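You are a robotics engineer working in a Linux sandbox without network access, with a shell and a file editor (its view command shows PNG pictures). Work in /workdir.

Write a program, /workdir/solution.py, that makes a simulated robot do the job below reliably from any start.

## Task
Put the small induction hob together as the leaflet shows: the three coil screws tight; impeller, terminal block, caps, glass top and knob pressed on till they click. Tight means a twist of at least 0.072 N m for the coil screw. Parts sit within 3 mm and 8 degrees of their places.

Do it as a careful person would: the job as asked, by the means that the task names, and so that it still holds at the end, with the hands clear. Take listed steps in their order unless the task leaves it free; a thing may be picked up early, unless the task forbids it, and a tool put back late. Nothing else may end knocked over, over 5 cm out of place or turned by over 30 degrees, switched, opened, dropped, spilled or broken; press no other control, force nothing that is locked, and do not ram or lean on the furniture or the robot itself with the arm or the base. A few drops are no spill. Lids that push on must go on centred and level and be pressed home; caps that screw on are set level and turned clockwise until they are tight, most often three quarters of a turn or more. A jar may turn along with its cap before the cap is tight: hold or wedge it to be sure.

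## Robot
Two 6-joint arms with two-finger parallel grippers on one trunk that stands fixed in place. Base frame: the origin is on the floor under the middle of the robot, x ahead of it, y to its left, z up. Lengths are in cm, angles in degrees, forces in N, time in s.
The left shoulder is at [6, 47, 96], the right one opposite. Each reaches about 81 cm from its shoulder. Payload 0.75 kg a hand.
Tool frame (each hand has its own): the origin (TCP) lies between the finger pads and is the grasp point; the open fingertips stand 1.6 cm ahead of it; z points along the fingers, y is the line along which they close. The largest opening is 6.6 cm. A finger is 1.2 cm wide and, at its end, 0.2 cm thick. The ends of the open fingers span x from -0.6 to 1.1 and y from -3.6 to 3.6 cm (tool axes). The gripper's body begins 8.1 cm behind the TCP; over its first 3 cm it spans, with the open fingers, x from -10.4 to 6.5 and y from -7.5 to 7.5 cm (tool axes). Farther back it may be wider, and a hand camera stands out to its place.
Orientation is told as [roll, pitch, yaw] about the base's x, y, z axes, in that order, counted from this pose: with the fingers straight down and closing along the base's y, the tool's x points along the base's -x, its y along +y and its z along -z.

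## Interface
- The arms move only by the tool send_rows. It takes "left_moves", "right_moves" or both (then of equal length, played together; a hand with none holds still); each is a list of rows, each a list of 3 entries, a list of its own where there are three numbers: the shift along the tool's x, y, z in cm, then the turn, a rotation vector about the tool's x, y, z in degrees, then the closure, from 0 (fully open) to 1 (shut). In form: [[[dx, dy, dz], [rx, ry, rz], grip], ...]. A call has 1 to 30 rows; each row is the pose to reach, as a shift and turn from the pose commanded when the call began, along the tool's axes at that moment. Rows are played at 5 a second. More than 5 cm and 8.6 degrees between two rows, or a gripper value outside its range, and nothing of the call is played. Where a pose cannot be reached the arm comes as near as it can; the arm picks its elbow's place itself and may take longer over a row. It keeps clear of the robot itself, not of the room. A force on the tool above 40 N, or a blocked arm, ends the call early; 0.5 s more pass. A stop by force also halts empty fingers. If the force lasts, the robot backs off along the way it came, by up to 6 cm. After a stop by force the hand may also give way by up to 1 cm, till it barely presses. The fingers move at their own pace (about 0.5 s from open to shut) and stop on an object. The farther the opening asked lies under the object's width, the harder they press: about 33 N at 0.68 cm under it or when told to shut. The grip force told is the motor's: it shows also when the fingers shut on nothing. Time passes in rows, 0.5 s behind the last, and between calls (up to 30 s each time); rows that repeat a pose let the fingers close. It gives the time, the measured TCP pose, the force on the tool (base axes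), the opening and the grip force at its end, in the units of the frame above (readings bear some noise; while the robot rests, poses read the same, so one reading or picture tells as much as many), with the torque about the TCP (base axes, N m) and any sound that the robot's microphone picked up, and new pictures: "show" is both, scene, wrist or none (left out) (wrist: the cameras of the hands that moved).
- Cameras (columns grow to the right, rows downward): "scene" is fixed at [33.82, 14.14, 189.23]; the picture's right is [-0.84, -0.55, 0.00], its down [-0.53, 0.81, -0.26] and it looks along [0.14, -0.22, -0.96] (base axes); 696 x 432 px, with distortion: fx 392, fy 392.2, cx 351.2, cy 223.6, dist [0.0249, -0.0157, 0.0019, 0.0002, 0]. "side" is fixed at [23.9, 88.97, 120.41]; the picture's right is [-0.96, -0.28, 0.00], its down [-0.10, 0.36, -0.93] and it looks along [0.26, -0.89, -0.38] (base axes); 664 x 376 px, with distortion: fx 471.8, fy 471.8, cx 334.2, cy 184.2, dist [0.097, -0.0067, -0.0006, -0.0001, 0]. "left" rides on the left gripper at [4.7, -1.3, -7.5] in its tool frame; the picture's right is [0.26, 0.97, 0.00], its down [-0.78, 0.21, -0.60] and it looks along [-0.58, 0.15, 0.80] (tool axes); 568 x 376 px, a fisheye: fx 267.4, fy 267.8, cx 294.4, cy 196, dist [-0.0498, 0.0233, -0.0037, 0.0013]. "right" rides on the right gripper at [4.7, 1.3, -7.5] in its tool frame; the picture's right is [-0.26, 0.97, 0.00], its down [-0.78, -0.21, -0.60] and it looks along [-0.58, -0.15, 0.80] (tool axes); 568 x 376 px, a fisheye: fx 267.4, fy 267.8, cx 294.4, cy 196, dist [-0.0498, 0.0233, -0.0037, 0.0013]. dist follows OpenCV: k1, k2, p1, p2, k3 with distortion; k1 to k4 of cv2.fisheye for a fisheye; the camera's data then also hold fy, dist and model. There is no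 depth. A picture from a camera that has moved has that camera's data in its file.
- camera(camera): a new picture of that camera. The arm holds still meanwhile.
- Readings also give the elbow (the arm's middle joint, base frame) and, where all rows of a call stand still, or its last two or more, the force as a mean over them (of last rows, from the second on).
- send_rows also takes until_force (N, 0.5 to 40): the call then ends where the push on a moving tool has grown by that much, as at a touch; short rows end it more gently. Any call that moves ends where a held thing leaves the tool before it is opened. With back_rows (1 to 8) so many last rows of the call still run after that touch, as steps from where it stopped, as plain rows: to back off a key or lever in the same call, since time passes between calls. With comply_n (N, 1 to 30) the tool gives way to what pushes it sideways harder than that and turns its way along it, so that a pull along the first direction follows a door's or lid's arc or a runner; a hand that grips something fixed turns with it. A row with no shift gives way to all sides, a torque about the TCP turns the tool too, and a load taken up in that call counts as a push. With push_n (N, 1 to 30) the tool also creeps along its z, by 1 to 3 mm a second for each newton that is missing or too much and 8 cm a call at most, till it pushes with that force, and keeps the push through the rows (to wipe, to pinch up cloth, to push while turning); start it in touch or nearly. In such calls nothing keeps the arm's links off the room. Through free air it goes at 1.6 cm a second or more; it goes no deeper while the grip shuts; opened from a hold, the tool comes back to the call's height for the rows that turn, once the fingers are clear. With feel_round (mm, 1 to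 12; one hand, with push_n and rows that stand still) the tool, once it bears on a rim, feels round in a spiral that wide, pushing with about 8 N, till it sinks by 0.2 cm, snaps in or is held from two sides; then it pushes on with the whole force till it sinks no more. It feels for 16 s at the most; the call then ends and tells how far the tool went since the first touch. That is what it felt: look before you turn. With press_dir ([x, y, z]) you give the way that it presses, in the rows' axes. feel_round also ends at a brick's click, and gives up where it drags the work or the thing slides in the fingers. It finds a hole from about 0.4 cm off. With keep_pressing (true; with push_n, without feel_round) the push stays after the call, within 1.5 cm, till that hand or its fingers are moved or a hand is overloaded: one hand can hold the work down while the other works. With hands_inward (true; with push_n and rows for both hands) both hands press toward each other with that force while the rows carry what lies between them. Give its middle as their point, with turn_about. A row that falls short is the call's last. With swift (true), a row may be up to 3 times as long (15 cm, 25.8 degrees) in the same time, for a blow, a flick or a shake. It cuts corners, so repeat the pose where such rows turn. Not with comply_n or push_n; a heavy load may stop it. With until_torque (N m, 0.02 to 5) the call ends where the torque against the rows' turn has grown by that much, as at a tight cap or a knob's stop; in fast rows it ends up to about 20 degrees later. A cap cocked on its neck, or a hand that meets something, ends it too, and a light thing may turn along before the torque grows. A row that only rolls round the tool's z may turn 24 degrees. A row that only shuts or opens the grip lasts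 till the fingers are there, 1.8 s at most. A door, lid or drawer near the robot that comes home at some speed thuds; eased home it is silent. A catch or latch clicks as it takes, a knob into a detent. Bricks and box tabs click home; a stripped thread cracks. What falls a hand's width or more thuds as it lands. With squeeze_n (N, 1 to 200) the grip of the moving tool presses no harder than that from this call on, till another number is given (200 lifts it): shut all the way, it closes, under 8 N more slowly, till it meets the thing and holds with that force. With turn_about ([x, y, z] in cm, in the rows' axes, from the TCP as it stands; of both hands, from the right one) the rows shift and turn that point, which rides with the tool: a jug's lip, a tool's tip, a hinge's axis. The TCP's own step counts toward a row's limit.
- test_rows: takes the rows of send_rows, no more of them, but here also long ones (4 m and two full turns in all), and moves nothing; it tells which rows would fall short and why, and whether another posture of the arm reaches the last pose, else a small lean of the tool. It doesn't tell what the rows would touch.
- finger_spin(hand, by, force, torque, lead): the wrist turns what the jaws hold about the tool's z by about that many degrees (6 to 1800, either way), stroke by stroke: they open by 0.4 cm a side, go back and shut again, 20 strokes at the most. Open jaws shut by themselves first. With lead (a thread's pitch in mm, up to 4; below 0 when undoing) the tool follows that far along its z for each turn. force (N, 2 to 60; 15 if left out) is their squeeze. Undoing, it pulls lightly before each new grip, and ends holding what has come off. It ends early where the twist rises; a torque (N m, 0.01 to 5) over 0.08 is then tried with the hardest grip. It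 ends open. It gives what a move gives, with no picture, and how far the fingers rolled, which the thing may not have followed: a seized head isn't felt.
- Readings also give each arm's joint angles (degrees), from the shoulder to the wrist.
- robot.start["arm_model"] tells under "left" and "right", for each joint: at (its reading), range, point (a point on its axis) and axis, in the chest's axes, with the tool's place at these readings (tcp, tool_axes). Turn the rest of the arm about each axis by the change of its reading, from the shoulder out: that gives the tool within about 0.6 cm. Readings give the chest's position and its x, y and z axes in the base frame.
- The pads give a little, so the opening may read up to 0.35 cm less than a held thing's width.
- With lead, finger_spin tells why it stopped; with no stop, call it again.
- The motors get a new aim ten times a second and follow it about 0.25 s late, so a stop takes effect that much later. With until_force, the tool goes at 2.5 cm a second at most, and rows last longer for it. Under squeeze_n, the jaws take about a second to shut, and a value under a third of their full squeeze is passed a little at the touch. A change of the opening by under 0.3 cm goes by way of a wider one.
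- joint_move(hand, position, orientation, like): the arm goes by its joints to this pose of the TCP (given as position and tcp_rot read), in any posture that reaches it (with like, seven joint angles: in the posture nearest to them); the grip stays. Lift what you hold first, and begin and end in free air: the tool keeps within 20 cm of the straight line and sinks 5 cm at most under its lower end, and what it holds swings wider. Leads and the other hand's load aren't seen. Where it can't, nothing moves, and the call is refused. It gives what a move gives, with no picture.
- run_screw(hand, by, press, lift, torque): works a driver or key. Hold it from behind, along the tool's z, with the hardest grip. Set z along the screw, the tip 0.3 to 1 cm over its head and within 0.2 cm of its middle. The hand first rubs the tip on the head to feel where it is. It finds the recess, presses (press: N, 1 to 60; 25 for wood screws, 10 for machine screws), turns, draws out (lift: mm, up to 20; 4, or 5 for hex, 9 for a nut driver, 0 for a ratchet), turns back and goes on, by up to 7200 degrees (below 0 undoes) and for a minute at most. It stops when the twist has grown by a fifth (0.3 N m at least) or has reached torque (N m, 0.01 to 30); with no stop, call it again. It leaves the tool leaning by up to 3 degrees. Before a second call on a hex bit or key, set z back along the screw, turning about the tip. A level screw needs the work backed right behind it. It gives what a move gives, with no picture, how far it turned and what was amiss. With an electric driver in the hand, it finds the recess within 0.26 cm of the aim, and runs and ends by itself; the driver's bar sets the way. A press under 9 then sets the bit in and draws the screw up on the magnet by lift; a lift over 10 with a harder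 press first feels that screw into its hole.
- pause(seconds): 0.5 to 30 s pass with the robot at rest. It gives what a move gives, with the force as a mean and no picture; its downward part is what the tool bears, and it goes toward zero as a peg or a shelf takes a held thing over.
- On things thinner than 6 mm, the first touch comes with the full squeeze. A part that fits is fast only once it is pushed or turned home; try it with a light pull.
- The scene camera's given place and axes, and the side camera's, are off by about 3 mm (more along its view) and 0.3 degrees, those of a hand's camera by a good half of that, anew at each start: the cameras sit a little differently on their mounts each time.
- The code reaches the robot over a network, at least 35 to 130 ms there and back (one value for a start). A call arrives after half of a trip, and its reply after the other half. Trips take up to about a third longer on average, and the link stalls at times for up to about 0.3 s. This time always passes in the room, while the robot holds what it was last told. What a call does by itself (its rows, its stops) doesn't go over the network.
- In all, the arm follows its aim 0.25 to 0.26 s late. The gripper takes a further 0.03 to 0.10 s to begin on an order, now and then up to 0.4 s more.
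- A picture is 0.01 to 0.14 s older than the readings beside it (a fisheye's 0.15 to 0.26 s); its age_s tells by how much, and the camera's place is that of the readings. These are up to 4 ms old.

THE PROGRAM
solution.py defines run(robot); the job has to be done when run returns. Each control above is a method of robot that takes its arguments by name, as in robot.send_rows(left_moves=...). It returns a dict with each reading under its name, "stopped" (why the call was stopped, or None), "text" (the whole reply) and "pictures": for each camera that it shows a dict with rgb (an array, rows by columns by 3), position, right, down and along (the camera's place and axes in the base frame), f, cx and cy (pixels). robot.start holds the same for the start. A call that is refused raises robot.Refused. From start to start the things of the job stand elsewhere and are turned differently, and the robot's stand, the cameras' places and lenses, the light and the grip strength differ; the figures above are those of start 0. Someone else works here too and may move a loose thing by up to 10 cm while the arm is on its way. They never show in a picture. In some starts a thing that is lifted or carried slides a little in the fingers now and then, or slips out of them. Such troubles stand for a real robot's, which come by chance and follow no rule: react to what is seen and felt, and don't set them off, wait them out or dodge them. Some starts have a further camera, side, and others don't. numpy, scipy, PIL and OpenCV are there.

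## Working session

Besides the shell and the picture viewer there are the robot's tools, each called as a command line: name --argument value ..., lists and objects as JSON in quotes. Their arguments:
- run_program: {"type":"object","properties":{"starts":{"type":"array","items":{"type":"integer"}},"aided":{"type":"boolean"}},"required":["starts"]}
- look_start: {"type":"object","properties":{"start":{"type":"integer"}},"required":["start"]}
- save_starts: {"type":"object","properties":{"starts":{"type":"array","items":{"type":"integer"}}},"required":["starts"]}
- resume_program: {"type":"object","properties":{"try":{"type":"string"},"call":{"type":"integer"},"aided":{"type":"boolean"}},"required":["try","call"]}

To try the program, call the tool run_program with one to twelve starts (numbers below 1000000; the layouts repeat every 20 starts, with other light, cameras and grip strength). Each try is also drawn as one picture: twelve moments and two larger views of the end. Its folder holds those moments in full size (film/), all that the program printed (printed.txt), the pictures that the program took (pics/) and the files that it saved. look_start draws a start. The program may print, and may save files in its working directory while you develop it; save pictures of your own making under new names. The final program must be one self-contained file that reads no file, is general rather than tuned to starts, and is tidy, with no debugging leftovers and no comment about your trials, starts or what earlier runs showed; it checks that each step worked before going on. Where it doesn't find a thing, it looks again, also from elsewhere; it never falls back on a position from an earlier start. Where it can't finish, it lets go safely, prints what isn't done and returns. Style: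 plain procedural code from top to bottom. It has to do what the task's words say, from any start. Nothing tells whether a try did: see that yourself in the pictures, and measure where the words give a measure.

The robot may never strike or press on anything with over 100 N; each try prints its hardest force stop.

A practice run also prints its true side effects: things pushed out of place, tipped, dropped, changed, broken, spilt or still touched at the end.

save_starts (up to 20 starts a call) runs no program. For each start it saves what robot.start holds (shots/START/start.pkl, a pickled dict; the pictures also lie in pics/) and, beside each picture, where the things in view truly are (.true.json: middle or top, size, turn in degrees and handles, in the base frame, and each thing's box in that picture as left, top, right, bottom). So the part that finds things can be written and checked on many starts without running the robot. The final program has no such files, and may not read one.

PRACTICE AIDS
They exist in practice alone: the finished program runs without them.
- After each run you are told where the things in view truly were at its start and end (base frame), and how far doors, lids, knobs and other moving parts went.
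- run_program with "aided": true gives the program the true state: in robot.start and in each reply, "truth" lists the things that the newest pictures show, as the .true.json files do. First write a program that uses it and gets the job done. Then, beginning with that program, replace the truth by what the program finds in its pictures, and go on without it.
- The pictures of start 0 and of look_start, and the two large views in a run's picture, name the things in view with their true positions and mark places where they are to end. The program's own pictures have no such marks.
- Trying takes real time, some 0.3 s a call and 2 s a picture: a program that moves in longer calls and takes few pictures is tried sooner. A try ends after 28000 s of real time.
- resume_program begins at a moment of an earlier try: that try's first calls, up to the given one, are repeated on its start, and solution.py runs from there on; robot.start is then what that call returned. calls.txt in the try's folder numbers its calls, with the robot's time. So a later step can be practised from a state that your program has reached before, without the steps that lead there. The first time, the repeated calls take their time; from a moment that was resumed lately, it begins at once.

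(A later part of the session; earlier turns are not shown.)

```bash
cd /workdir && cat src/c_arm.py src/d_vision.py
```

```text
# ----------------------------------------------------------------------------
# Arms: kinematics, errors of the readings, and moves through the joints' friction
# ----------------------------------------------------------------------------

UPPER_ARM = (5.955, 0.0, 30.0)
FOREARM = 30.0
HAND = 19.97
REACH = 59.6
DOWN = np.diag([-1.0, 1.0, -1.0, 1.0])
FINGERTIP = np.array([0.24, 0.0, 1.58])

# Lead of the command over the reading, for a joint that turns back and one that turns on,
# and its growth as the arm stretches out.
LEAD = np.array([[-0.2, -1.45, -0.85, -0.2, -0.2, -0.3], [0.2, -0.1, 0.1, 0.2, 0.15, 0.3]])
LEAD_GROWTH = np.array([[0, -0.95, -0.35, 0, 0, 0], [0, -0.2, 0.15, 0, 0, 0]])

# N cm per degree that a joint is held back from its command.
STIFFNESS = np.array([140, 420, 460, 55, 100, 30])

arms = {}
link = SimpleNamespace(robot=None, time=0.0, clicks=0, pops=0)


class Setback(Exception):
    """A step did not come off."""


def forward(arm, q):
    elbow = shift(*arm.shoulder) @ turn(z=q[0]) @ turn(y=q[1]) @ shift(*UPPER_ARM) @ turn(y=q[2])
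    return elbow @ shift(z=FOREARM) @ turn(z=q[3]) @ turn(y=q[4]) @ turn(z=q[5]) @ shift(z=HAND)


def wrist_of(arm, pose):
    """The wrist's place at true poses of the tool, counted from the shoulder."""
    return pose[..., :3, 3] - HAND * pose[..., :3, 2] - arm.shoulder - arm.errors[6:9]


def joints_for(arm, pose):
    wrist, upper = pose[:3, 3] - HAND * pose[:3, 2] - arm.shoulder, norm(UPPER_ARM)
    crank = bearing(UPPER_ARM[::-2])
    cosine = (wrist @ wrist - upper ** 2 - FOREARM ** 2) / (2 * upper * FOREARM)
    bend = np.degrees(np.arccos(np.clip(cosine, -1, 1)))
    waist = bearing(wrist)
    pitch = bearing((wrist[2], norm(wrist[:2]))) - bearing(polar(FOREARM, bend) + (upper, 0))
    hand = (turn(z=waist) @ turn(y=pitch + bend)).T @ pose
    return np.array([waist, pitch - crank, bend + crank, bearing(hand[:, 2]), tilt_of(hand),
                     bearing((-hand[2, 0], hand[2, 1]))])


def true_pose(arm, q):
    """Where the tool truly is at these joint readings."""
    return shift(*arm.errors[6:9]) @ forward(arm, q + arm.errors[:6])


def reading_for(arm, pose):
    """The joint readings at which the tool truly has this pose."""
    return joints_for(arm, shift(*-arm.errors[6:9]) @ pose) - arm.errors[:6]


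def within_reach(arm, pose):
    """The pose, drawn toward the shoulder as far as it has to be."""
    wrist = wrist_of(arm, pose)
    excess = norm(wrist[:2]) - np.sqrt(REACH ** 2 - wrist[2] ** 2)
    return shift(*polar(-max(excess, 0), bearing(wrist))) @ pose


def tip_of(pose):
    return pose[..., :3, :3] @ FINGERTIP + pose[..., :3, 3]


def pose_read(reply, hand):
    pose = shift(*reply[hand + "_position"])
    pose[:3, :3] = Rotation.from_euler("xyz", reply[hand + "_tcp_rot"], degrees=True).as_matrix()
    return pose @ DOWN


def take_readings(reply):
    link.time = reply["time"]
    link.clicks += "snap" in reply["text"]
    link.pops += " pop" in reply["text"]
    for hand, arm in arms.items():
        arm.q = joints_for(arm, pose_read(reply, hand))
        arm.pose = true_pose(arm, arm.q)
        arm.gap = reply[hand + "_finger_gap"]
        arm.grip_force = reply[hand + "_gripper_force"]
        arm.force = np.array(reply.get(hand + "_mean force", reply[hand + "_ft_force"]))


def connect(robot):
    link.robot = robot
    for hand in ("left", "right"):
        shoulder = np.round(robot.start["chest position"], 1) + robot.start["arm_model"][hand]["point"][1]
        arms[hand] = SimpleNamespace(name=hand, shoulder=shoulder, errors=np.zeros(15), grip=0.0, load=np.zeros(3),
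                                     command=None, held=None, lead_fix=np.zeros((2, 6)),
                                     mount=inv(pose_read(robot.start, hand)) @ given_pose(robot.start["pictures"][hand]))
    take_readings(robot.start)


def lead_to(arm, q):
    """The joint command that brings the arm to these readings against its friction and its load."""
    arm.edge = np.clip(arm.edge + (q - arm.aim) / 0.06, 0, 1)
    arm.aim = q
    stretch = (norm(wrist_of(arm, forward(arm, q))[:2]) - 35) / 20
    back, on = LEAD + stretch * LEAD_GROWTH + arm.lead_fix
    command = q + back + (on - back) * arm.edge
    if arm.load.any():
        levers = np.degrees([tip_of(forward(arm, q + step)) - tip_of(forward(arm, q)) for step in np.eye(6)])
        command += levers @ arm.load / STIFFNESS
    return command


def regain(arm):
    """Make the commanded pose known again, as it is not at first and after a stop."""
    if arm.command is None:
        arm.aim, arm.edge = arm.q, np.full(6, 0.5)
        command = forward(arm, lead_to(arm, arm.q))
        angles = Rotation.from_matrix((command @ DOWN)[:3, :3]).as_euler("xyz", degrees=True)
        take_readings(link.robot.joint_move(hand=arm.name, position=command[:3, 3].tolist(), orientation=angles.tolist()))
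        arm.command = command


def aimed(arm):
    """The true pose that the arm was last sent to."""
    regain(arm)
    return true_pose(arm, arm.aim)


def follow(paths, **options):
    """Play lists of true poses, about one row each, with one hand or both; gives the last reply."""
    moving = [arms[hand] for hand in paths]
    for arm in moving:
        regain(arm)
    rows = [[arm.command for arm in moving]]
    for poses in zip(*paths.values()):
        last = rows[-1]
        steps = np.array([six_of(inv(start) @ forward(arm, lead_to(arm, reading_for(arm, pose))))
                          for arm, start, pose in zip(moving, last, poses)])
        count = int((norm(steps.reshape(-1, 2, 3), axis=2) / (4.7, 8.3)).max()) + 1
        rows += [[start @ nudge(step * (i + 1) / count) for start, step in zip(last, steps)] for i in range(count)]
    for chunk in np.array_split(rows[1:], np.ceil((len(rows) - 1) / 24)):
        moves = {}
        for arm, poses in zip(moving, chunk.swapaxes(0, 1)):
            steps = [six_of(inv(arm.command) @ pose).round(2) for pose in poses]
            moves[arm.name + "_moves"] = [[step[:3].tolist(), step[3:].tolist(), arm.grip] for step in steps]
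            arm.command = arm.command @ nudge(steps[-1])
        reply = link.robot.send_rows(**moves, **options)
        take_readings(reply)
        if reply["stopped"] or "out of reach" in reply["text"]:
            for arm in moving:
                arm.command = None
            raise Setback(reply["stopped"] or "out of reach")
    return reply


def easing(length):
    """Shares of a way that is so many full rows long, with ever shorter rows at its end."""
    left, step = [0.0], 0.08
    while left[-1] + 1.2 * step < length:
        left.append(left[-1] + step)
        step = min(2.3 * step, 1)
    return 1 - np.array(left[::-1]) / max(length, 1e-6)


def way_between(arm, start, goal, step):
    """Poses along which the wrist goes straight in plan, the tool climbs evenly and its roll stays clear of the stops."""
    ends = []
    for end in (start, goal):
        heading = bearing(wrist_of(arm, end))
        lean = polar(tilt_of(end @ DOWN), bearing(end[:, 2]) - 90)
        yaw = yaw_of(turn(*-lean) @ end @ DOWN)
        ends.append(np.r_[carry(end, (0, 0, -HAND))[:2], end[2, 3], lean, heading + wrap(yaw - heading)])
    change = ends[1] - ends[0]
    poses = []
    for share in easing(max(norm((goal - start)[:3, 3]) / step, norm(change[3:]) / 7.5)):
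        x, y, z, *lean, yaw = ends[0] + share * change
        pose = shift(x, y) @ turn(*lean) @ turn(z=yaw) @ DOWN @ shift(z=HAND)
        poses.append(within_reach(arm, shift(z=z - pose[2, 3]) @ pose))
    return poses


def go(arm, pose, step=3.0):
    follow({arm.name: way_between(arm, aimed(arm), pose, step)})


def go_through(stops, step=3.0):
    """Take one hand or both, in step, through equally many poses."""
    paths = {hand: [aimed(arms[hand])] for hand in stops}
    for goals in zip(*stops.values()):
        ways = [way_between(arms[hand], paths[hand][-1], goal, step) for hand, goal in zip(stops, goals)]
        count = max(map(len, ways))
        for hand, way in zip(stops, ways):
            paths[hand] += way + way[-1:] * (count - len(way))
    follow({hand: path[1:] for hand, path in paths.items()})


def stay(arm, rows=1, **options):
    return follow({arm.name: [aimed(arm)] * rows}, **options)


def roll(arm, by, step=22.5, **options):
    """Roll the wrist alone, clockwise as seen from behind; gives whether the torque stopped it."""
    angles = np.linspace(0, by, max(int(np.ceil(abs(by) / step)), 1) + 1)[1:].tolist()
    reply = link.robot.send_rows(**{arm.name + "_moves": [[[0, 0, 0], [0, 0, angle], arm.grip] for angle in angles]}, **options)
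    take_readings(reply)
    arm.aim = arm.aim + (0, 0, 0, 0, 0, by)
    arm.command = None if reply["stopped"] else arm.command @ turn(z=by)
    if reply["stopped"] and "torque grew" not in reply["stopped"]:
        raise Setback(reply["stopped"])
    return bool(reply["stopped"])


def miss(arm, pose):
    """How far the fingertips are from where this pose has them."""
    return tip_of(arm.pose) - tip_of(pose)


def learn_lead(arm):
    """After a move through free air: correct the lead by what the joints fell short."""
    short = np.clip(arm.aim - arm.q, -0.8, 0.8)
    arm.lead_fix = np.clip(0.97 * arm.lead_fix + short * (0.2 + 0.4 * np.array([1 - arm.edge, arm.edge])), -1.5, 1.5)
    arm.aim = arm.q


def settle(arm, pose, tolerance=0.06, step=1.5):
    """Go to a pose in free air and correct till the readings agree."""
    go(arm, pose, step)
    for attempt in range(10):
        if norm(miss(arm, pose) * (1, 1, 0.6)) < tolerance * (1 + attempt / 8):
            break
        learn_lead(arm)
        go(arm, pose)


def lower(arm, pose, start, end=-0.9):
    """Go down toward a pose in short steps till something bears the hand; gives how far above the pose that is."""
    for height in np.arange(start, end - 0.01, -0.3):
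        go(arm, shift(z=height) @ pose, 0.3)
        if miss(arm, pose)[2] > height + 0.25:
            break
    return miss(arm, pose)[2]


def closure(gap):
    return float(np.clip(1 - gap / 6.58, 0, 1))


def set_gap(hands, gap, force=200):
    for arm in hands:
        arm.grip = closure(gap)
    follow({arm.name: [aimed(arm)] * 2 for arm in hands}, squeeze_n=force)


def hand_at(tip, yaw, lean=0.0):
    """Tool pose with the fingertips at a point, its camera facing along yaw, leaning that way."""
    return shift(*tip) @ turn(z=yaw) @ turn(y=-lean) @ DOWN @ shift(*-FINGERTIP)


# ----------------------------------------------------------------------------
# Pictures: cameras, edges, and fitting shapes to them
# ----------------------------------------------------------------------------

# Sections of a finger in the tool's frame: z, least and most x, least and most y beyond the opening.
FINGER = np.array([[1.58, -0.36, 0.83, 0, 0.28], [-3.0, -2.05, 1.87, 0, 2.15], [-4.0, -2.45, 2.2, -0.1, 2.6],
                   [-4.5, -2.65, 3.0, -0.2, 3.2], [-5.5, -3.0, 3.6, -0.4, 3.6]])

# How far each error of an arm may lie off: its joints, its stand, the camera's place and turn.
ERROR_SPREAD = np.array([0.7, 0.6, 0.5, 2.3, 1.7, 2.6, 0.5, 0.3, 0.25] + [0.17] * 3 + [0.2] * 3)

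# How far a thing that stands on the board may lie off: shift and turn.
FLAT = np.array([0.3, 0.3, 0.02, 0.01, 0.01, 3])


def finger_sections(gap, heights):
    """Corner points of both fingers, by side, height and corner."""
    bounds = [np.interp(-heights, -FINGER[:, 0], column) for column in FINGER.T[1:]]
    corners = np.array([[x, gap / 2 + y, heights] for x in bounds[:2] for y in bounds[2:]]).transpose(2, 0, 1)
    return np.array([corners, corners * (1, -1, 1)])


def given_pose(picture):
    pose = shift(*picture["position"])
    pose[:3, :3] = Rotation.from_matrix(np.transpose([picture[key] for key in ("right", "down", "along")])).as_matrix()
    return pose


def place_view(view):
    """Set a hand camera's pose by its arm's readings and errors."""
    errors = view.arm.errors
    view.tool.pose = true_pose(view.arm, view.q)
    view.pose = view.tool.pose @ shift(*errors[9:12]) @ view.arm.mount @ turn(*errors[12:])


def project(view, points):
    lens, k = view.lens, view.lens["dist"]
    x, y, z = np.moveaxis(carry(inv(view.pose), points), -1, 0)
    if lens["model"] == "fisheye":
        radius = np.hypot(x, y) + 1e-9
        angle = np.arctan2(radius, z)
        scale = angle * np.polyval([*k[::-1], 1], angle * angle) / radius
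        u, v = x * scale, y * scale
    else:
        x, y = x / z, y / z
        square = x * x + y * y
        scale = np.polyval([k[4], k[1], k[0], 1], np.minimum(square, 2))
        u = x * scale + 2 * k[2] * x * y + k[3] * (square + 2 * x * x)
        v = y * scale + 2 * k[3] * x * y + k[2] * (square + 2 * y * y)
    return np.stack([lens["f"] * u + lens["cx"], lens["fy"] * v + lens["cy"]], -1)


def sample(image, pixels, method=cv2.INTER_LINEAR):
    return cv2.remap(image, pixels.astype(np.float32), None, method)


def mask_view(view):
    """Mark the pixels that show neither the picture's rim nor the fingers."""
    rows, columns = np.indices(view.image.shape[:2])
    free = np.ones(rows.shape, np.uint8)
    if view.arm:
        free[np.hypot(columns - view.lens["cx"], rows - view.lens["cy"]) > 1.02 * view.lens["f"]] = 0
        for finger in project(view, carry(view.tool.pose, finger_sections(view.gap + 0.2, np.linspace(1.8, -8, 21)))):
            for pair in zip(finger, finger[1:]):
                cv2.fillConvexPoly(free, cv2.convexHull(np.vstack(pair).round().astype(np.int32)), 0)
    view.free = cv2.erode(free, np.ones((5, 5)), borderValue=0).astype(np.float32)


def view_of(picture, arm=None):
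    image = cv2.GaussianBlur(np.asarray(picture["rgb"], np.float32) / 128, (0, 0), 0.6)
    slopes = cv2.Scharr(image, -1, 1, 0) / 32, cv2.Scharr(image, -1, 0, 1) / 32
    ridges = ((slopes[0] + 1j * slopes[1]) ** 2).sum(-1)
    ridges /= cv2.dilate(abs(ridges), np.ones((3, 3))) + 0.025 ** 2
    view = SimpleNamespace(lens=picture, image=image, arm=arm, pose=given_pose(picture), slopes=slopes,
                           ridges=np.dstack([ridges.real, ridges.imag]))
    if arm:
        view.q, view.gap, view.tool = arm.q, arm.gap, SimpleNamespace()
        place_view(view)
    mask_view(view)
    return view


def look(arm=None):
    """A new picture from a hand's camera or, with no arm, from the scene camera."""
    if arm:
        return view_of(stay(arm, show="wrist")["pictures"][arm.name], arm)
    return view_of(link.robot.camera(camera="scene")["pictures"]["scene"])


def sighting(view, thing, others=()):
    """A view, a thing, and those of its edges that the view should show."""
    eye = carry(inv(thing.pose), view.pose[:3, 3])
    edges = edges_of(thing.shape, eye)
    edges = edges[sample(view.free, project(view, carry(thing.pose, edges[None, :, :3])))[0] > 0.9]
    edges = edges[~hidden_by(thing.shape, edges[:, :3], eye, -0.03)]
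    for other in others:
        if other is not thing:
            to_other = inv(other.pose) @ thing.pose
            edges = edges[~hidden_by(other.shape, carry(to_other, edges[:, :3]), carry(to_other, eye), -0.03)]
    return view, thing, edges


def finger_sighting(view):
    """The edges of the open fingers, which tell how the camera sits on the hand."""
    edges = []
    for side in (1, -1):
        inner = view.gap / 2 + 0.105
        for start, end, count in (((0.76, inner + 0.03, 1.87), (1.825, inner + 1.86, -3.03), 25),
                                  ((-0.29, inner, 1.87), (-1.205, inner, -3.03), 25),
                                  ((-0.1, inner, 1.87), (0.76, inner, 1.87), 7)):
            start, end = np.array([start, end]) * (1, side, 1)
            edges += [[*(start + share * (end - start)), *(end - start) / count] for share in np.linspace(0.04, 0.8, count)]
    return view, view.tool, np.array(edges)


def edge_motion(view, thing, edges):
    """For each edge point: its pixel, how that moves per nudge of the thing, the way across the edge, and a weight."""
    points = edges[:, None, :3]
    pixels = project(view, carry(thing.pose, points + 1e-3 * np.eye(4, 3)))
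    per_shift = (pixels[:, :3] - pixels[:, 3:]) * 1e3
    along = np.einsum("nij,ni->nj", per_shift, edges[:, 3:])
    length = norm(along, axis=1) + 1e-9
    per_turn = np.radians(np.cross(points, per_shift.swapaxes(1, 2))).swapaxes(1, 2)
    return pixels[:, 3], np.hstack([per_shift, per_turn]), along[:, ::-1] * (1, -1) / length[:, None], np.minimum(length / 4, 1)


def edge_offsets(view, thing, edges, width):
    """For each edge point: pixels moved per nudge of the thing, pixels to the picture's edge, support, weight."""
    pixels, per_nudge, across, weight = edge_motion(view, thing, edges)
    steps = np.arange(-round(2.5 * width + 1), round(2.5 * width + 1) + 0.1, 0.5)
    line = pixels[:, None] + steps[:, None] * across[:, None]
    by_column, by_row = (sample(slope, line, cv2.INTER_CUBIC) for slope in view.slopes)
    a, b = across.T[:, :, None, None]
    strength = ((by_column * a + by_row * b) ** 2).sum(-1)
    clean = np.maximum(strength - 3 * ((by_row * a - by_column * b) ** 2).sum(-1), 0)
    if thing is not getattr(view, "tool", None):
        clean *= sample(view.free, line)
    before, here, after, clean = strength[:, :-2], strength[:, 1:-1], strength[:, 2:], clean[:, 1:-1]
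    peak = (here > before) & (here >= after)
    place = steps[1:-1] + peak * 0.25 * (before - after) / np.minimum(before + after - 2 * here, -1e-12)
    share = peak * clean / (clean + 0.025 ** 2) * np.exp(-0.5 * (place / width) ** 2)
    support = np.minimum(share.sum(1), 1)
    share *= np.sqrt(clean)
    offset = (share * place).sum(1) / (share.sum(1) + 1e-12)
    return np.einsum("nij,nj->ni", per_nudge, across), offset, support, weight


def support_of(sightings):
    """The share of the expected edges that the pictures do show."""
    found = expected = 0.0
    for view, thing, edges in sightings:
        if len(edges):
            _, _, support, weight = edge_offsets(view, thing, edges, 1.2)
            found, expected = found + support @ weight, expected + weight.sum()
    return found / (expected + 1)


def rough_guess(sightings, nudges, stiffness):
    """The numbers that lay the edges best onto the pictures, by random trials that close in on the best ones."""
    terms, normal, total = [], 0.0, 1e-9
    for entry, per_number in zip(sightings, nudges.swapaxes(0, 1)):
        pixels, per_nudge, across, weight = edge_motion(*entry)
        kept = np.diff(np.cumsum(weight).astype(int), prepend=-1) > 0
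        motion = np.einsum("ki,nij->knj", per_number, per_nudge[kept]).reshape(len(stiffness), -1)
        terms.append((entry[0], pixels[kept], motion, polar(1, 2 * bearing(across[kept].T)).T.ravel()))
        normal, total = normal + motion @ motion.T, total + kept.sum()
    chance = np.random.default_rng(0)
    best = np.zeros((20, len(stiffness)))
    for blur in (1e3, 3, 2, 1.2, 0.7):
        scatter = chance.multivariate_normal(0 * stiffness, inv(np.diag(stiffness) / 2 + normal / total / blur ** 2), (60, 20))
        guesses = np.vstack([best[:1], *(best + scatter)])
        merit = -0.5 * guesses ** 2 @ stiffness
        for view, pixels, motion, ways in terms:
            found = sample(view.ridges * view.free[..., None], pixels + (guesses @ motion).reshape(len(guesses), -1, 2))
            merit += found.reshape(len(guesses), -1) @ ways
        best = guesses[np.argsort(-merit)[:20]]
    return best[0]


def adjust(sightings, arrange, spread, widths=(1.5, 1.2, 1, 1), start=None):
    """Find the numbers, each near zero by its spread, for which arrange() lays the edges onto the pictures."""
    sightings = [entry for entry in sightings if len(entry[2])]
    stiffness = np.asarray(spread, float) ** -2
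    numbers = 0 * stiffness if start is None else start
    trials = []
    for change in 1e-4 * np.eye(len(numbers) + 1, len(numbers)):
        arrange(numbers + change)
        trials.append([inv(view.pose) @ thing.pose for view, thing, _ in sightings])
    trials = np.reshape(trials, (len(trials), -1, 4, 4))
    nudges = 1e4 * (inv(trials[-1]) @ trials[:-1])[..., [0, 1, 2, 2, 0, 1], [3, 3, 3, 1, 2, 0]]
    nudges[..., 3:] = np.degrees(nudges[..., 3:])
    if start is None:
        numbers = rough_guess(sightings, nudges, stiffness)
        arrange(numbers)
    for width in widths:
        normal, pull = np.diag(stiffness), -numbers * stiffness
        for i, entry in enumerate(sightings):
            per_nudge, offset, support, weight = edge_offsets(*entry, width)
            per_number = per_nudge @ nudges[:, i].T
            weight = weight * support / (support + 0.3) / (0.5 + width) ** 2
            normal += per_number.T @ (per_number * weight[:, None])
            pull += per_number.T @ (offset * weight)
        numbers += np.linalg.solve(normal, pull)
        arrange(numbers)
    return numbers


def refit(thing, views, spread, others=()):
    """Correct a thing's pose by the pictures; gives the support for it."""
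    start = thing.pose

    def arrange(numbers):
        thing.pose = start @ nudge(numbers)

    sightings = [sighting(view, thing, others) for view in views]
    adjust(sightings, arrange, spread)
    return support_of(sightings)


def grid_of(corner, counts, cell):
    """Points of a level grid."""
    return np.dstack([*np.indices(counts), np.zeros(counts)]) * cell + corner


def plan_view(views, grid, z):
    """What the views show at a level: edges (their doubled direction, as two numbers) and colour."""
    points = grid + (0, 0, z)
    total, weights = 0.0, 1e-3
    for view in views:
        pixels = project(view, points)
        distance = norm(points - view.pose[:3, 3], axis=-1)
        weight = (sample(view.free, pixels) * ((view.pose[2, 3] - z) / distance) ** 4).astype(np.float32)[..., None]
        colour = sample(view.image, pixels)
        smooth = cv2.GaussianBlur(colour, (0, 0), 0.7)
        edge = ((cv2.Scharr(smooth, -1, 0, 1) + 1j * cv2.Scharr(smooth, -1, 1, 0)) ** 2).sum(-1) / 32 ** 2
        edge /= abs(edge) + 0.08 ** 2
        total, weights = total + weight * np.dstack([edge.real, edge.imag, colour]), weights + weight
    return total / weights


def match(shape, views, middle, reach, yaws, cell):
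    """Score a level shape by its top edges at every cell within reach of the middle, for each yaw."""
    above = np.array([0.0, 0.0, 1e3])
    edges = edges_of([solid._replace(use=solid.use.replace("s", "")) for solid in shape], above)
    edges = edges[~hidden_by(shape, edges[:, :3], above, -0.03)]
    lengths = np.cumsum(norm(edges[:, 3:], axis=1))
    edges = edges[np.searchsorted(lengths, np.arange(0, lengths[-1], max(cell, lengths[-1] / 250)))]
    rim = int(norm(edges[:, :2], axis=1).max() / cell) + 2
    nx, ny = (np.ones(2) * reach / cell).astype(int)
    half = np.array([nx, ny]) + rim
    grid = grid_of((*(middle[:2] - half * cell), 0), 2 * half + 1, cell)
    levels = (edges[:, 2] / cell).round().astype(int)
    plans = {level: plan_view(views, grid, middle[2] + level * cell).transpose(2, 0, 1).copy() for level in set(levels)}
    scores = np.zeros((len(yaws), 2 * nx + 1, 2 * ny + 1), np.float32)
    for score, yaw in zip(scores, yaws):
        corners = (carry(turn(z=yaw), edges[:, :3])[:, :2] / cell).round().astype(int) + rim
        for (i, j), level, (a, b) in zip(corners, levels, polar(-1, 2 * (bearing(edges[:, 3:].T) + yaw)).T.tolist()):
            window = plans[level][:, i:i + 2 * nx + 1, j:j + 2 * ny + 1]
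            score += a * window[0] + b * window[1]
    return scores / len(edges), grid[rim:-rim, rim:-rim] + (0, 0, middle[2])


def best_match(shape, views, middle, reach, yaws, cell):
    scores, places = match(shape, views, middle, reach, yaws, cell)
    k, i, j = np.unravel_index(scores.argmax(), scores.shape)
    return scores[k, i, j], shift(*places[i, j]) @ turn(z=yaws[k])
```

```bash
cd /workdir && cat src/e_survey.py src/f_plan.py
```

```text
# ----------------------------------------------------------------------------
# Finding things
# ----------------------------------------------------------------------------

bench = SimpleNamespace(board=None, base=None, glass=None, things=[], rests=[])


def thing_at(shape, pose, name=None):
    return SimpleNamespace(name=name, shape=shape, pose=pose)


def level():
    return bench.board.pose[2, 3]


def rest_pose(arm):
    return hand_at(arm.shoulder + (27, 0, 2), 0)


def find_board(view):
    """The board as the scene camera shows it; the size of the coil's disc tells its height."""
    middle = (arms["left"].shoulder + arms["right"].shoulder) / 2 + (48, 0, 0)
    discs = [best_match(COIL[:1], [view], middle - (0, 0, drop), (30, 60), [0], 0.4) for drop in np.arange(3, 40, 1.5)]
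    middle[2] = max(discs, key=lambda disc: disc[0])[1][2, 3] - 1
    rough = best_match(BOARD, [view], middle, 25, np.arange(-90, 90), 0.7)[1]
    boards = [best_match(BOARD, [view], rough[:3, 3] + (0, 0, rise), 4, yaw_of(rough) + np.arange(-2, 2.2, 0.5), 0.35)
              for rise in np.arange(-4, 4.1, 0.5)]
    return thing_at(BOARD, max(boards, key=lambda board: board[0])[1])


def viewpoints(arm):
    """Poses from which a hand's camera covers its half of the board, from the outer end inward."""
    side = np.sign(arm.shoulder[1])
    poses = []
    for number, (x, y) in enumerate(((-9, 38), (9, 36), (8, 21), (-9, 24), (-10, 8), (4, 4))):
        way = carry(bench.board.pose, (x, side * y, 0)) - arm.shoulder
        yaw = bearing(way) + side * (18, -18)[number % 2]
        tip = way[:2] - polar(6, yaw)
        lean = np.clip((norm(tip) - 48) * 1.5, -10, 14)
        tip = arm.shoulder[:2] + polar(min(norm(tip), 60), bearing(tip))
        poses.append(hand_at((*tip, level() + (17 if number == 0 else 11)), yaw, lean))
    return poses


def features_of(view):
    """Distinct spots in a picture laid flat on the board: their places there, rays and descriptions."""
    cell = 0.13
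    corner = (*(view.pose[:2, 3] + 15 * view.pose[:2, 2] - 32), level())
    grid = grid_of(corner, (500, 500), cell)
    pixels = project(view, grid)
    usable = (sample(view.free, pixels) > 0.9) & (norm(grid - view.pose[:3, 3], axis=-1) < 42)
    grey = np.sqrt(sample(view.image, pixels, cv2.INTER_CUBIC).mean(-1).clip(0, 2)) * 180
    spots, descriptions = cv2.SIFT_create(1500, contrastThreshold=0.006).detectAndCompute(
        grey.astype(np.uint8), cv2.erode(usable.astype(np.uint8), np.ones((9, 9))))
    places = np.array([(spot.pt[1], spot.pt[0], 0) for spot in spots]) * cell + corner
    return places, carry(inv(view.pose), places), descriptions


def align_arms(views):
    """Fit the arms' errors so that the rays to each spot that two pictures share meet; gives the spots."""
    features = [features_of(view) for view in views]
    numbers, rays = [], []
    for (i, first), (j, second) in itertools.combinations(enumerate(features), 2):
        near = (cdist(first[0], second[0]) < 8).astype(np.uint8)
        for best, *rest in filter(None, cv2.BFMatcher().knnMatch(first[2], second[2], 2, near)):
            if rest and best.distance < min(0.7 * rest[0].distance, 220):
                numbers.append((i, j))
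                rays.append((first[1][best.queryIdx], second[1][best.trainIdx]))
    numbers, rays = np.transpose(numbers), np.swapaxes(rays, 0, 1)

    def crossings():
        poses = np.array([view.pose for view in views])[numbers]
        (a, b), (u, v) = poses[..., :3, 3], np.einsum("knij,knj->kni", poses[..., :3, :3], rays)
        normal = np.cross(u, v)
        size = norm(normal, axis=1)
        return ((b - a) * normal).sum(1) / size, a + u * ((np.cross(b - a, v) * normal).sum(1) / size ** 2)[:, None]

    def misfit(errors, weights):
        set_errors(errors, views)
        return np.r_[crossings()[0] * weights, errors / np.tile(ERROR_SPREAD, 2)]

    errors = np.r_[arms["left"].errors, arms["right"].errors]
    for scale in (2, 1, 0.5, 0.3, 0.15, 0.1, 0.06, 0.06):
        weights = 1 / np.hypot(scale, crossings()[0])
        errors = least_squares(misfit, errors, args=(weights ** 2 * scale,), method="lm", ftol=1e-2).x
        set_errors(errors, views)
    gaps, spots = crossings()
    heights = spots[abs(gaps) < 0.08, 2]
    votes = (abs(heights - heights[:, None]) < 0.2).sum(1) * np.exp(-0.5 * (heights - level()) ** 2)
    bench.board.pose[2, 3] = heights[votes.argmax()]


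def set_errors(numbers, views):
    for arm, errors in zip(arms.values(), numbers[:30].reshape(2, 15)):
        arm.errors = errors.copy()
    for view in views:
        place_view(view)


def calibrate(views, things, widths):
    """Fit both arms' errors, the board's height and the things' places to all the pictures at once."""
    starts = [thing.pose for thing in things]

    def arrange(numbers):
        set_errors(numbers, views)
        for thing, start, (x, y, yaw) in zip(things, starts, numbers[31:].reshape(-1, 3)):
            thing.pose = start @ shift(x, y, numbers[30]) @ turn(z=yaw)

    numbers = np.r_[arms["left"].errors, arms["right"].errors, np.zeros(1 + 3 * len(things))]
    arrange(numbers)
    for view in views:
        mask_view(view)
    sightings = [sighting(view, thing, things) for view in views for thing in things] + [finger_sighting(view) for view in views]
    adjust(sightings, arrange, np.r_[ERROR_SPREAD, ERROR_SPREAD, np.ones(len(numbers) - 30)], widths, numbers)
    return support_of(sightings)


def blank_out(views, things):
    """Copies of the views in which these things are masked."""
    corners = np.array(list(itertools.product((1, -1), repeat=2)))[:, None]
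    copies = []
    for view in views:
        free = view.free.copy()
        for thing in things:
            for solid in thing.shape:
                plan = corners * (solid.hx - solid.corner, solid.hy - solid.corner) + polar(solid.corner + 0.2, np.arange(0, 360, 20)).T
                plan = np.vstack([carry(turn(z=solid.yaw), np.insert(plan.reshape(-1, 2), 2, 0, axis=1))[:, :2] + solid[:2], outline(solid)[0]])
                points = carry(thing.pose, np.vstack([np.insert(plan, 2, z, axis=1) for z in (solid.z0, solid.z1)]))
                points = points[(points - view.pose[:3, 3]) @ view.pose[:3, 2] > 0]
                if len(points):
                    cv2.fillConvexPoly(free, cv2.convexHull(project(view, points).round().astype(np.int32)), 0)
        copies.append(SimpleNamespace(**{**vars(view), "free": free}))
    return copies


def tint_map(tint, views, places, height):
    """How well the colour at a height above each place fits a tint, from 0 to 1."""
    board = plan_view(views, places[::4, ::4] * (1, 1, 0), level())[..., 2:]
    board = np.median(board[board.min(-1) >= min(0.1, board.min(-1).max())], axis=0)
    colour = cv2.blur(plan_view(views, places, height)[..., 2:], (3, 3))
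    return np.clip(np.log((colour + 0.02) / (board + 0.02)) @ tint, 0, 1)


def find(name, views, middle, reach):
    """The likeliest thing of a kind that stands within reach of the middle, and how sure that is."""
    kind = KINDS[name]
    size = max(norm(solid[:2]) + max(solid.hx, solid.hy) for solid in kind.shape if "t" in solid.use)
    cell = min(0.08 + 0.03 * size, 0.4)
    yaws = np.linspace(0, kind.period, int(np.radians(kind.period) * size / cell / 1.5) + 1, endpoint=False)
    guesses = []
    for foot in kind.feet:
        scores, places = match(kind.shape, views, np.r_[middle[:2], level() + foot], reach, yaws, cell)
        fit = np.ones(places.shape[:2])
        if kind.tint:
            fit = 0.4 + 0.6 * tint_map(kind.tint, views, places, kind.shape[0].z1)
        best = scores.max(0) * fit
        for _ in range(5):
            i, j = np.unravel_index(best.argmax(), best.shape)
            nearest = min(norm(view.pose[:3, 3] - places[i, j]) for view in views)
            near = [view for view in views if norm(view.pose[:3, 3] - places[i, j]) < nearest + 15]
            for flip in (0, kind.period / 2) if name in ("base", "fan frame") else (0,):
                thing = thing_at(kind.shape, shift(*places[i, j]) @ turn(z=yaws[scores[:, i, j].argmax()] + flip), name)
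                support = refit(thing, near, FLAT * (1, 1, 1, 1, 1, bool(kind.period) + 1e-4))
                guesses.append((0.6 * support * fit[i, j] + 0.4 * best[i, j], thing))
            best[norm(places - places[i, j], axis=-1) < 1.5] = -1
    return max(guesses, key=lambda guess: guess[0])


def find_all(names, views):
    """Find these things on the board one after the other, each in what the earlier ones leave in view."""
    things = []
    reach = abs(bench.board.pose[:2, :2]) @ BOARD[0][2:4] + 1
    for name in names:
        sureness, thing = find(name, views, bench.board.pose[:3, 3], reach)
        thing.sureness = sureness
        if sureness > 0.3:
            things.append(thing)
            views = blank_out(views, [thing])
    return things


def survey():
    """Look the board over with all cameras, learn the arms' errors, and find every thing."""
    for arm in arms.values():
        go_through({arm.name: [shift(z=4) @ aimed(arm), rest_pose(arm)]})
    bench.board = find_board(look())
    views = []
    for arm in arms.values():
        for pose in viewpoints(arm):
            go(arm, pose)
            views.append(look(arm))
        go(arm, rest_pose(arm))
    align_arms(views)
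    yaws = yaw_of(bench.board.pose) + np.arange(-1.5, 1.6, 0.5)
    bench.board.pose = best_match(BOARD, views, bench.board.pose[:3, 3], 2.5, yaws, 0.3)[1]
    things = find_all(list(KINDS)[:3], views)
    for widths in (5, 5, 4, 4, 3, 3, 2, 2, 1.5, 1.5, 1), (2, 2, 1.5, 1.5, 1, 1, 1):
        calibrate(views, [bench.board, *things], widths)
    names = [name for name in KINDS for _ in range(max(1, sum(step[0] == name for step in STEPS)))]
    bench.things = find_all(names, views)
    calibrate(views, [bench.board, *bench.things], (2, 1.5, 1, 1))
    bench.glass, bench.base = bench.things[:2]
    bench.home = bench.base.pose
    for thing in bench.things:
        kind = KINDS[thing.name]
        askew = yaw_of(inv(bench.base.pose) @ thing.pose)
        thing.pose = thing.pose @ turn(z=(wrap(askew, kind.period) if kind.period else 0) - askew)
        if kind.rest:
            bench.rests.append(thing_at(kind.rest, thing.pose))


# ----------------------------------------------------------------------------
# Planning: how to hold each part, and where the base has to stand for it
# ----------------------------------------------------------------------------

LEANS = (0, 8, 14, 20, 25, 30, 35)
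BASE_PLAN = [block(0, 0, 14.4, 12, 0, WALL.top)]

# Gripper's body, hand camera and bracket: least and most x, half width, and nearest z in the tool's frame.
BODY = [(-3.5, 3.5, 7.5, -8.1), (2.5, 6.8, 3.5, -7.0), (-10.4, -3, 2.6, -8.5)]

# take: the tool in the part's frame as it is picked up; put: the same as it is set in.
Way = namedtuple("Way", "arm grip take put cost")


@functools.cache
def hand_cloud(gap):
    corners = finger_sections(gap, np.arange(FINGER[0, 0], FINGER[-1, 0], -0.35))
    points = [corners.reshape(-1, 3), ((corners + corners[:, :, [1, 3, 0, 2]]) / 2).reshape(-1, 3)]
    for x0, x1, half, z in BODY:
        points.append(list(itertools.product(np.linspace(x0, x1, 6), np.arange(-half, half + 0.1, half / round(half)), (z, z - 2.5))))
    return np.vstack(points)


def clearance(poses, gap, things):
    """Room to spare round the hand at each pose; the farther from the fingertips, the more is asked for."""
    cloud = hand_cloud(gap)
    margins = np.minimum(0.12 * (FINGERTIP[2] - cloud[:, 2]), 0.6)
    points = cloud @ poses[:, :3, :3].swapaxes(1, 2) + poses[:, None, :3, 3]
    room = np.ones(points.shape[:2])
    for thing in things:
        local = carry(inv(thing.pose), points)
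        near = (local[..., 2] < max(solid.z1 for solid in thing.shape) + 1.5) & (norm(local[..., :2], axis=-1) < radius_of(thing.shape) + 1.5)
        room[near] = np.minimum(room[near], distance_to(thing.shape, local[near]))
    return (room - margins).min(1)


def radius_of(shape):
    return max(norm(outline(solid)[0], axis=1).max() for solid in shape)


def strain(arm, poses):
    """How awkward it is for an arm to work at each pose: stretched out, or with the wrist rolled far."""
    wrists = wrist_of(arm, poses)
    stretch = norm(wrists, axis=-1)
    roll = abs(wrap(bearing(poses[..., :2, 1].T) - 90 - bearing(wrists.T))).T
    cost = (np.maximum(stretch - 54, 0) / 3) ** 2 + (roll / 150) ** 2
    return np.where((stretch < REACH - 0.3) & (roll < 155), cost, np.inf)


def distance_in_plan(plan, poses, points):
    points = points[np.unique((points[:, :2] / 0.6).round(), axis=0, return_index=True)[1]]
    local = (points - poses[:, None, :3, 3]) @ poses[:, :3, :3]
    return distance_to([solid._replace(z0=-99, z1=99) for solid in plan], local).min(1)


def room_for(plan, poses, things):
    """How far a shape stays from the things, seen from above, at each of its poses."""
    room = np.full(len(poses), np.inf)
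    for thing in things:
        points = np.vstack([outline(solid)[0] for solid in thing.shape if "o" in solid.use])
        points = carry(thing.pose, np.insert(points, 2, 0, axis=1))
        points = points[cdist(points[:, :2], poses[:, :2, 3]).min(1) < radius_of(plan) + 2]
        if len(points):
            room = np.minimum(room, distance_in_plan(plan, poses, points))
    return room


def inside_board(points):
    """How far points lie inside the board's rim."""
    return (BOARD[0][2:4] - abs(carry(inv(bench.board.pose), points)[..., :2])).min(-1)


def stands_firm(poses):
    """Whether the base has all its feet on the board."""
    feet = np.array([(x, y, 0) for x in (12.7, -12.7) for y in (10.3, -10.3)])
    return (inside_board(feet @ poses[:, :3, :3].swapaxes(1, 2) + poses[:, None, :3, 3]) > -0.2).all(1)


def lying_about():
    """All that is on the board beside the hob."""
    return [thing for thing in bench.things if thing is not bench.base] + bench.rests


def turning_place():
    """Where the base can turn right round, hanging least over the board's rim, once the glass is aside."""
    places = np.array([bench.home @ shift(x, y) for x in np.arange(-8, 8, 0.25) for y in np.arange(-8, 8, 0.25)])
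    others = [thing for thing in lying_about() if thing is not bench.glass]
    room = room_for([drum(0, 0, radius_of(BASE_PLAN), 0, 1)], places, others)
    merit = 10 * np.minimum(room, 0.8) + inside_board(places[:, :3, 3]) - 0.1 * norm((places - bench.home)[:, :2, 3], axis=1)
    return places[merit.argmax(), :3, 3]


def grasp(grip, yaw, lean):
    """The tool in a part's frame, with the lowest corner of the fingertips at the grip's height."""
    sine = np.sin(np.radians(lean))
    return hand_at(np.add(grip.tip, (*polar(min(1.2 * sine, 0.3), yaw), 0.53 * sine)), yaw, lean)


def ways_to_fit(part, seat, hob, loose):
    """All the ways to hold a part that are clear both where it lies and at its seat among the hob's parts."""
    kind = KINDS[part.name]
    ways = []
    for grip in kind.grips:
        for lean in LEANS:
            grasps = np.array([grasp(grip, yaw, lean) for yaw in (grip.yaws if kind.period else ALL_ROUND)])
            room_here = clearance(part.pose @ grasps, grip.opening, loose)
            room_there = clearance(seat @ grasps, grip.opening, [thing_at(hob, np.eye(4))])
            for arm in arms.values():
                costs = np.where(room_here > 0, strain(arm, part.pose @ grasps), np.inf) + (lean / 18) ** 2
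                for i in np.flatnonzero(room_there > 0):
                    k = i if kind.period else costs.argmin()
                    if costs[k] < np.inf:
                        ways.append(Way(arm, grip, grasps[k], grasps[i], costs[k]))
    return ways


def costs_of(ways, part, seat, stations, margin):
    """The cost of each way (rows) with the base at each station (columns), where its wall may bar the pick."""
    costs = np.full((len(ways) + 1, len(stations)), np.inf)
    for row, way in zip(costs, ways):
        row[:] = way.cost + strain(way.arm, stations @ seat @ way.put)
        close = (row < np.inf) & (norm((stations - part.pose)[:, :2, 3], axis=1) < 35)
        points = carry(part.pose @ way.take, hand_cloud(way.grip.opening))
        points = points[points[:, 2] < level() + WALL.top + 0.6]
        row[close] += np.where(distance_in_plan(BASE_PLAN, stations[close], points) < margin, np.inf, 0)
    return costs


def driving_lean(arm, heads):
    """How far the driver has to lean for the arm to reach screw heads at these points."""
    length = HAND + BELLY + 0.5
    wrists = heads + (0, 0, length) - arm.shoulder - arm.errors[6:9]
    return np.degrees(np.maximum(norm(wrists[..., :2], axis=-1) - np.sqrt(57.6 ** 2 - wrists[..., 2] ** 2), 0) / length)


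def nearest_arm(thing):
    return min(arms.values(), key=lambda arm: norm(thing.pose[:3, 3] - arm.shoulder))


def plan_stations(steps):
    """The base's pose for each of the steps that makes the whole of them easiest, counting its moves."""
    middle = turning_place()
    offsets = np.array([shift(x, y) @ turn(z=yaw) for x in np.arange(-11, 3, 0.5) for y in np.arange(-12, 12, 0.5)
                        for yaw in range(0, 360, 30)])
    stations = shift(*middle) @ turn(z=yaw_of(bench.home)) @ offsets
    stations = np.vstack([[bench.base.pose], stations[stands_firm(stations)]])
    loose = lying_about()
    hob = bench.base.shape
    free = {id(thing): room_for(BASE_PLAN, stations, [thing]) > 0.45 for thing in loose}
    yaws = np.array([yaw_of(station) for station in stations]).round()
    tables = []
    for name, place, how in steps:
        usable = np.all(list(free.values()), axis=0)
        usable[0] = True
        part = next(thing for thing in loose if thing.name == name and id(thing) in free)
        if how == "drive":
            leans = driving_lean(nearest_arm(part), (stations @ (*place, 1))[:, :3])
            tables.append(np.where(usable, np.where(leans < 8.5, (leans / 4) ** 2, 100), 1e3))
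            continue
        costs = np.full(len(stations), 1e3)
        ways = ways_to_fit(part, shift(*place), hob, [thing for thing in loose if id(thing) in free])
        costs[usable] = costs_of(ways, part, shift(*place), stations[usable], 1.2).min(0).clip(0, 100)
        tables.append(costs)
        hob = hob + moved(part.shape, *place)
        del free[id(part)]
    ahead, choices = np.zeros(len(stations)), []
    for costs in tables[::-1]:
        here = costs + ahead
        ahead, choice = here.copy(), np.arange(len(stations))
        for yaw in set(yaws):
            elsewhere = here + 1.5 + abs(wrap(yaws - yaw)) / 30
            better = (yaws == yaw) & (here > elsewhere.min())
            ahead[better], choice[better] = elsewhere.min(), elsewhere.argmin()
        choices.append(choice)
    return stations[list(itertools.accumulate(choices[::-1], lambda at, choice: choice[at], initial=0))[1:]]
```

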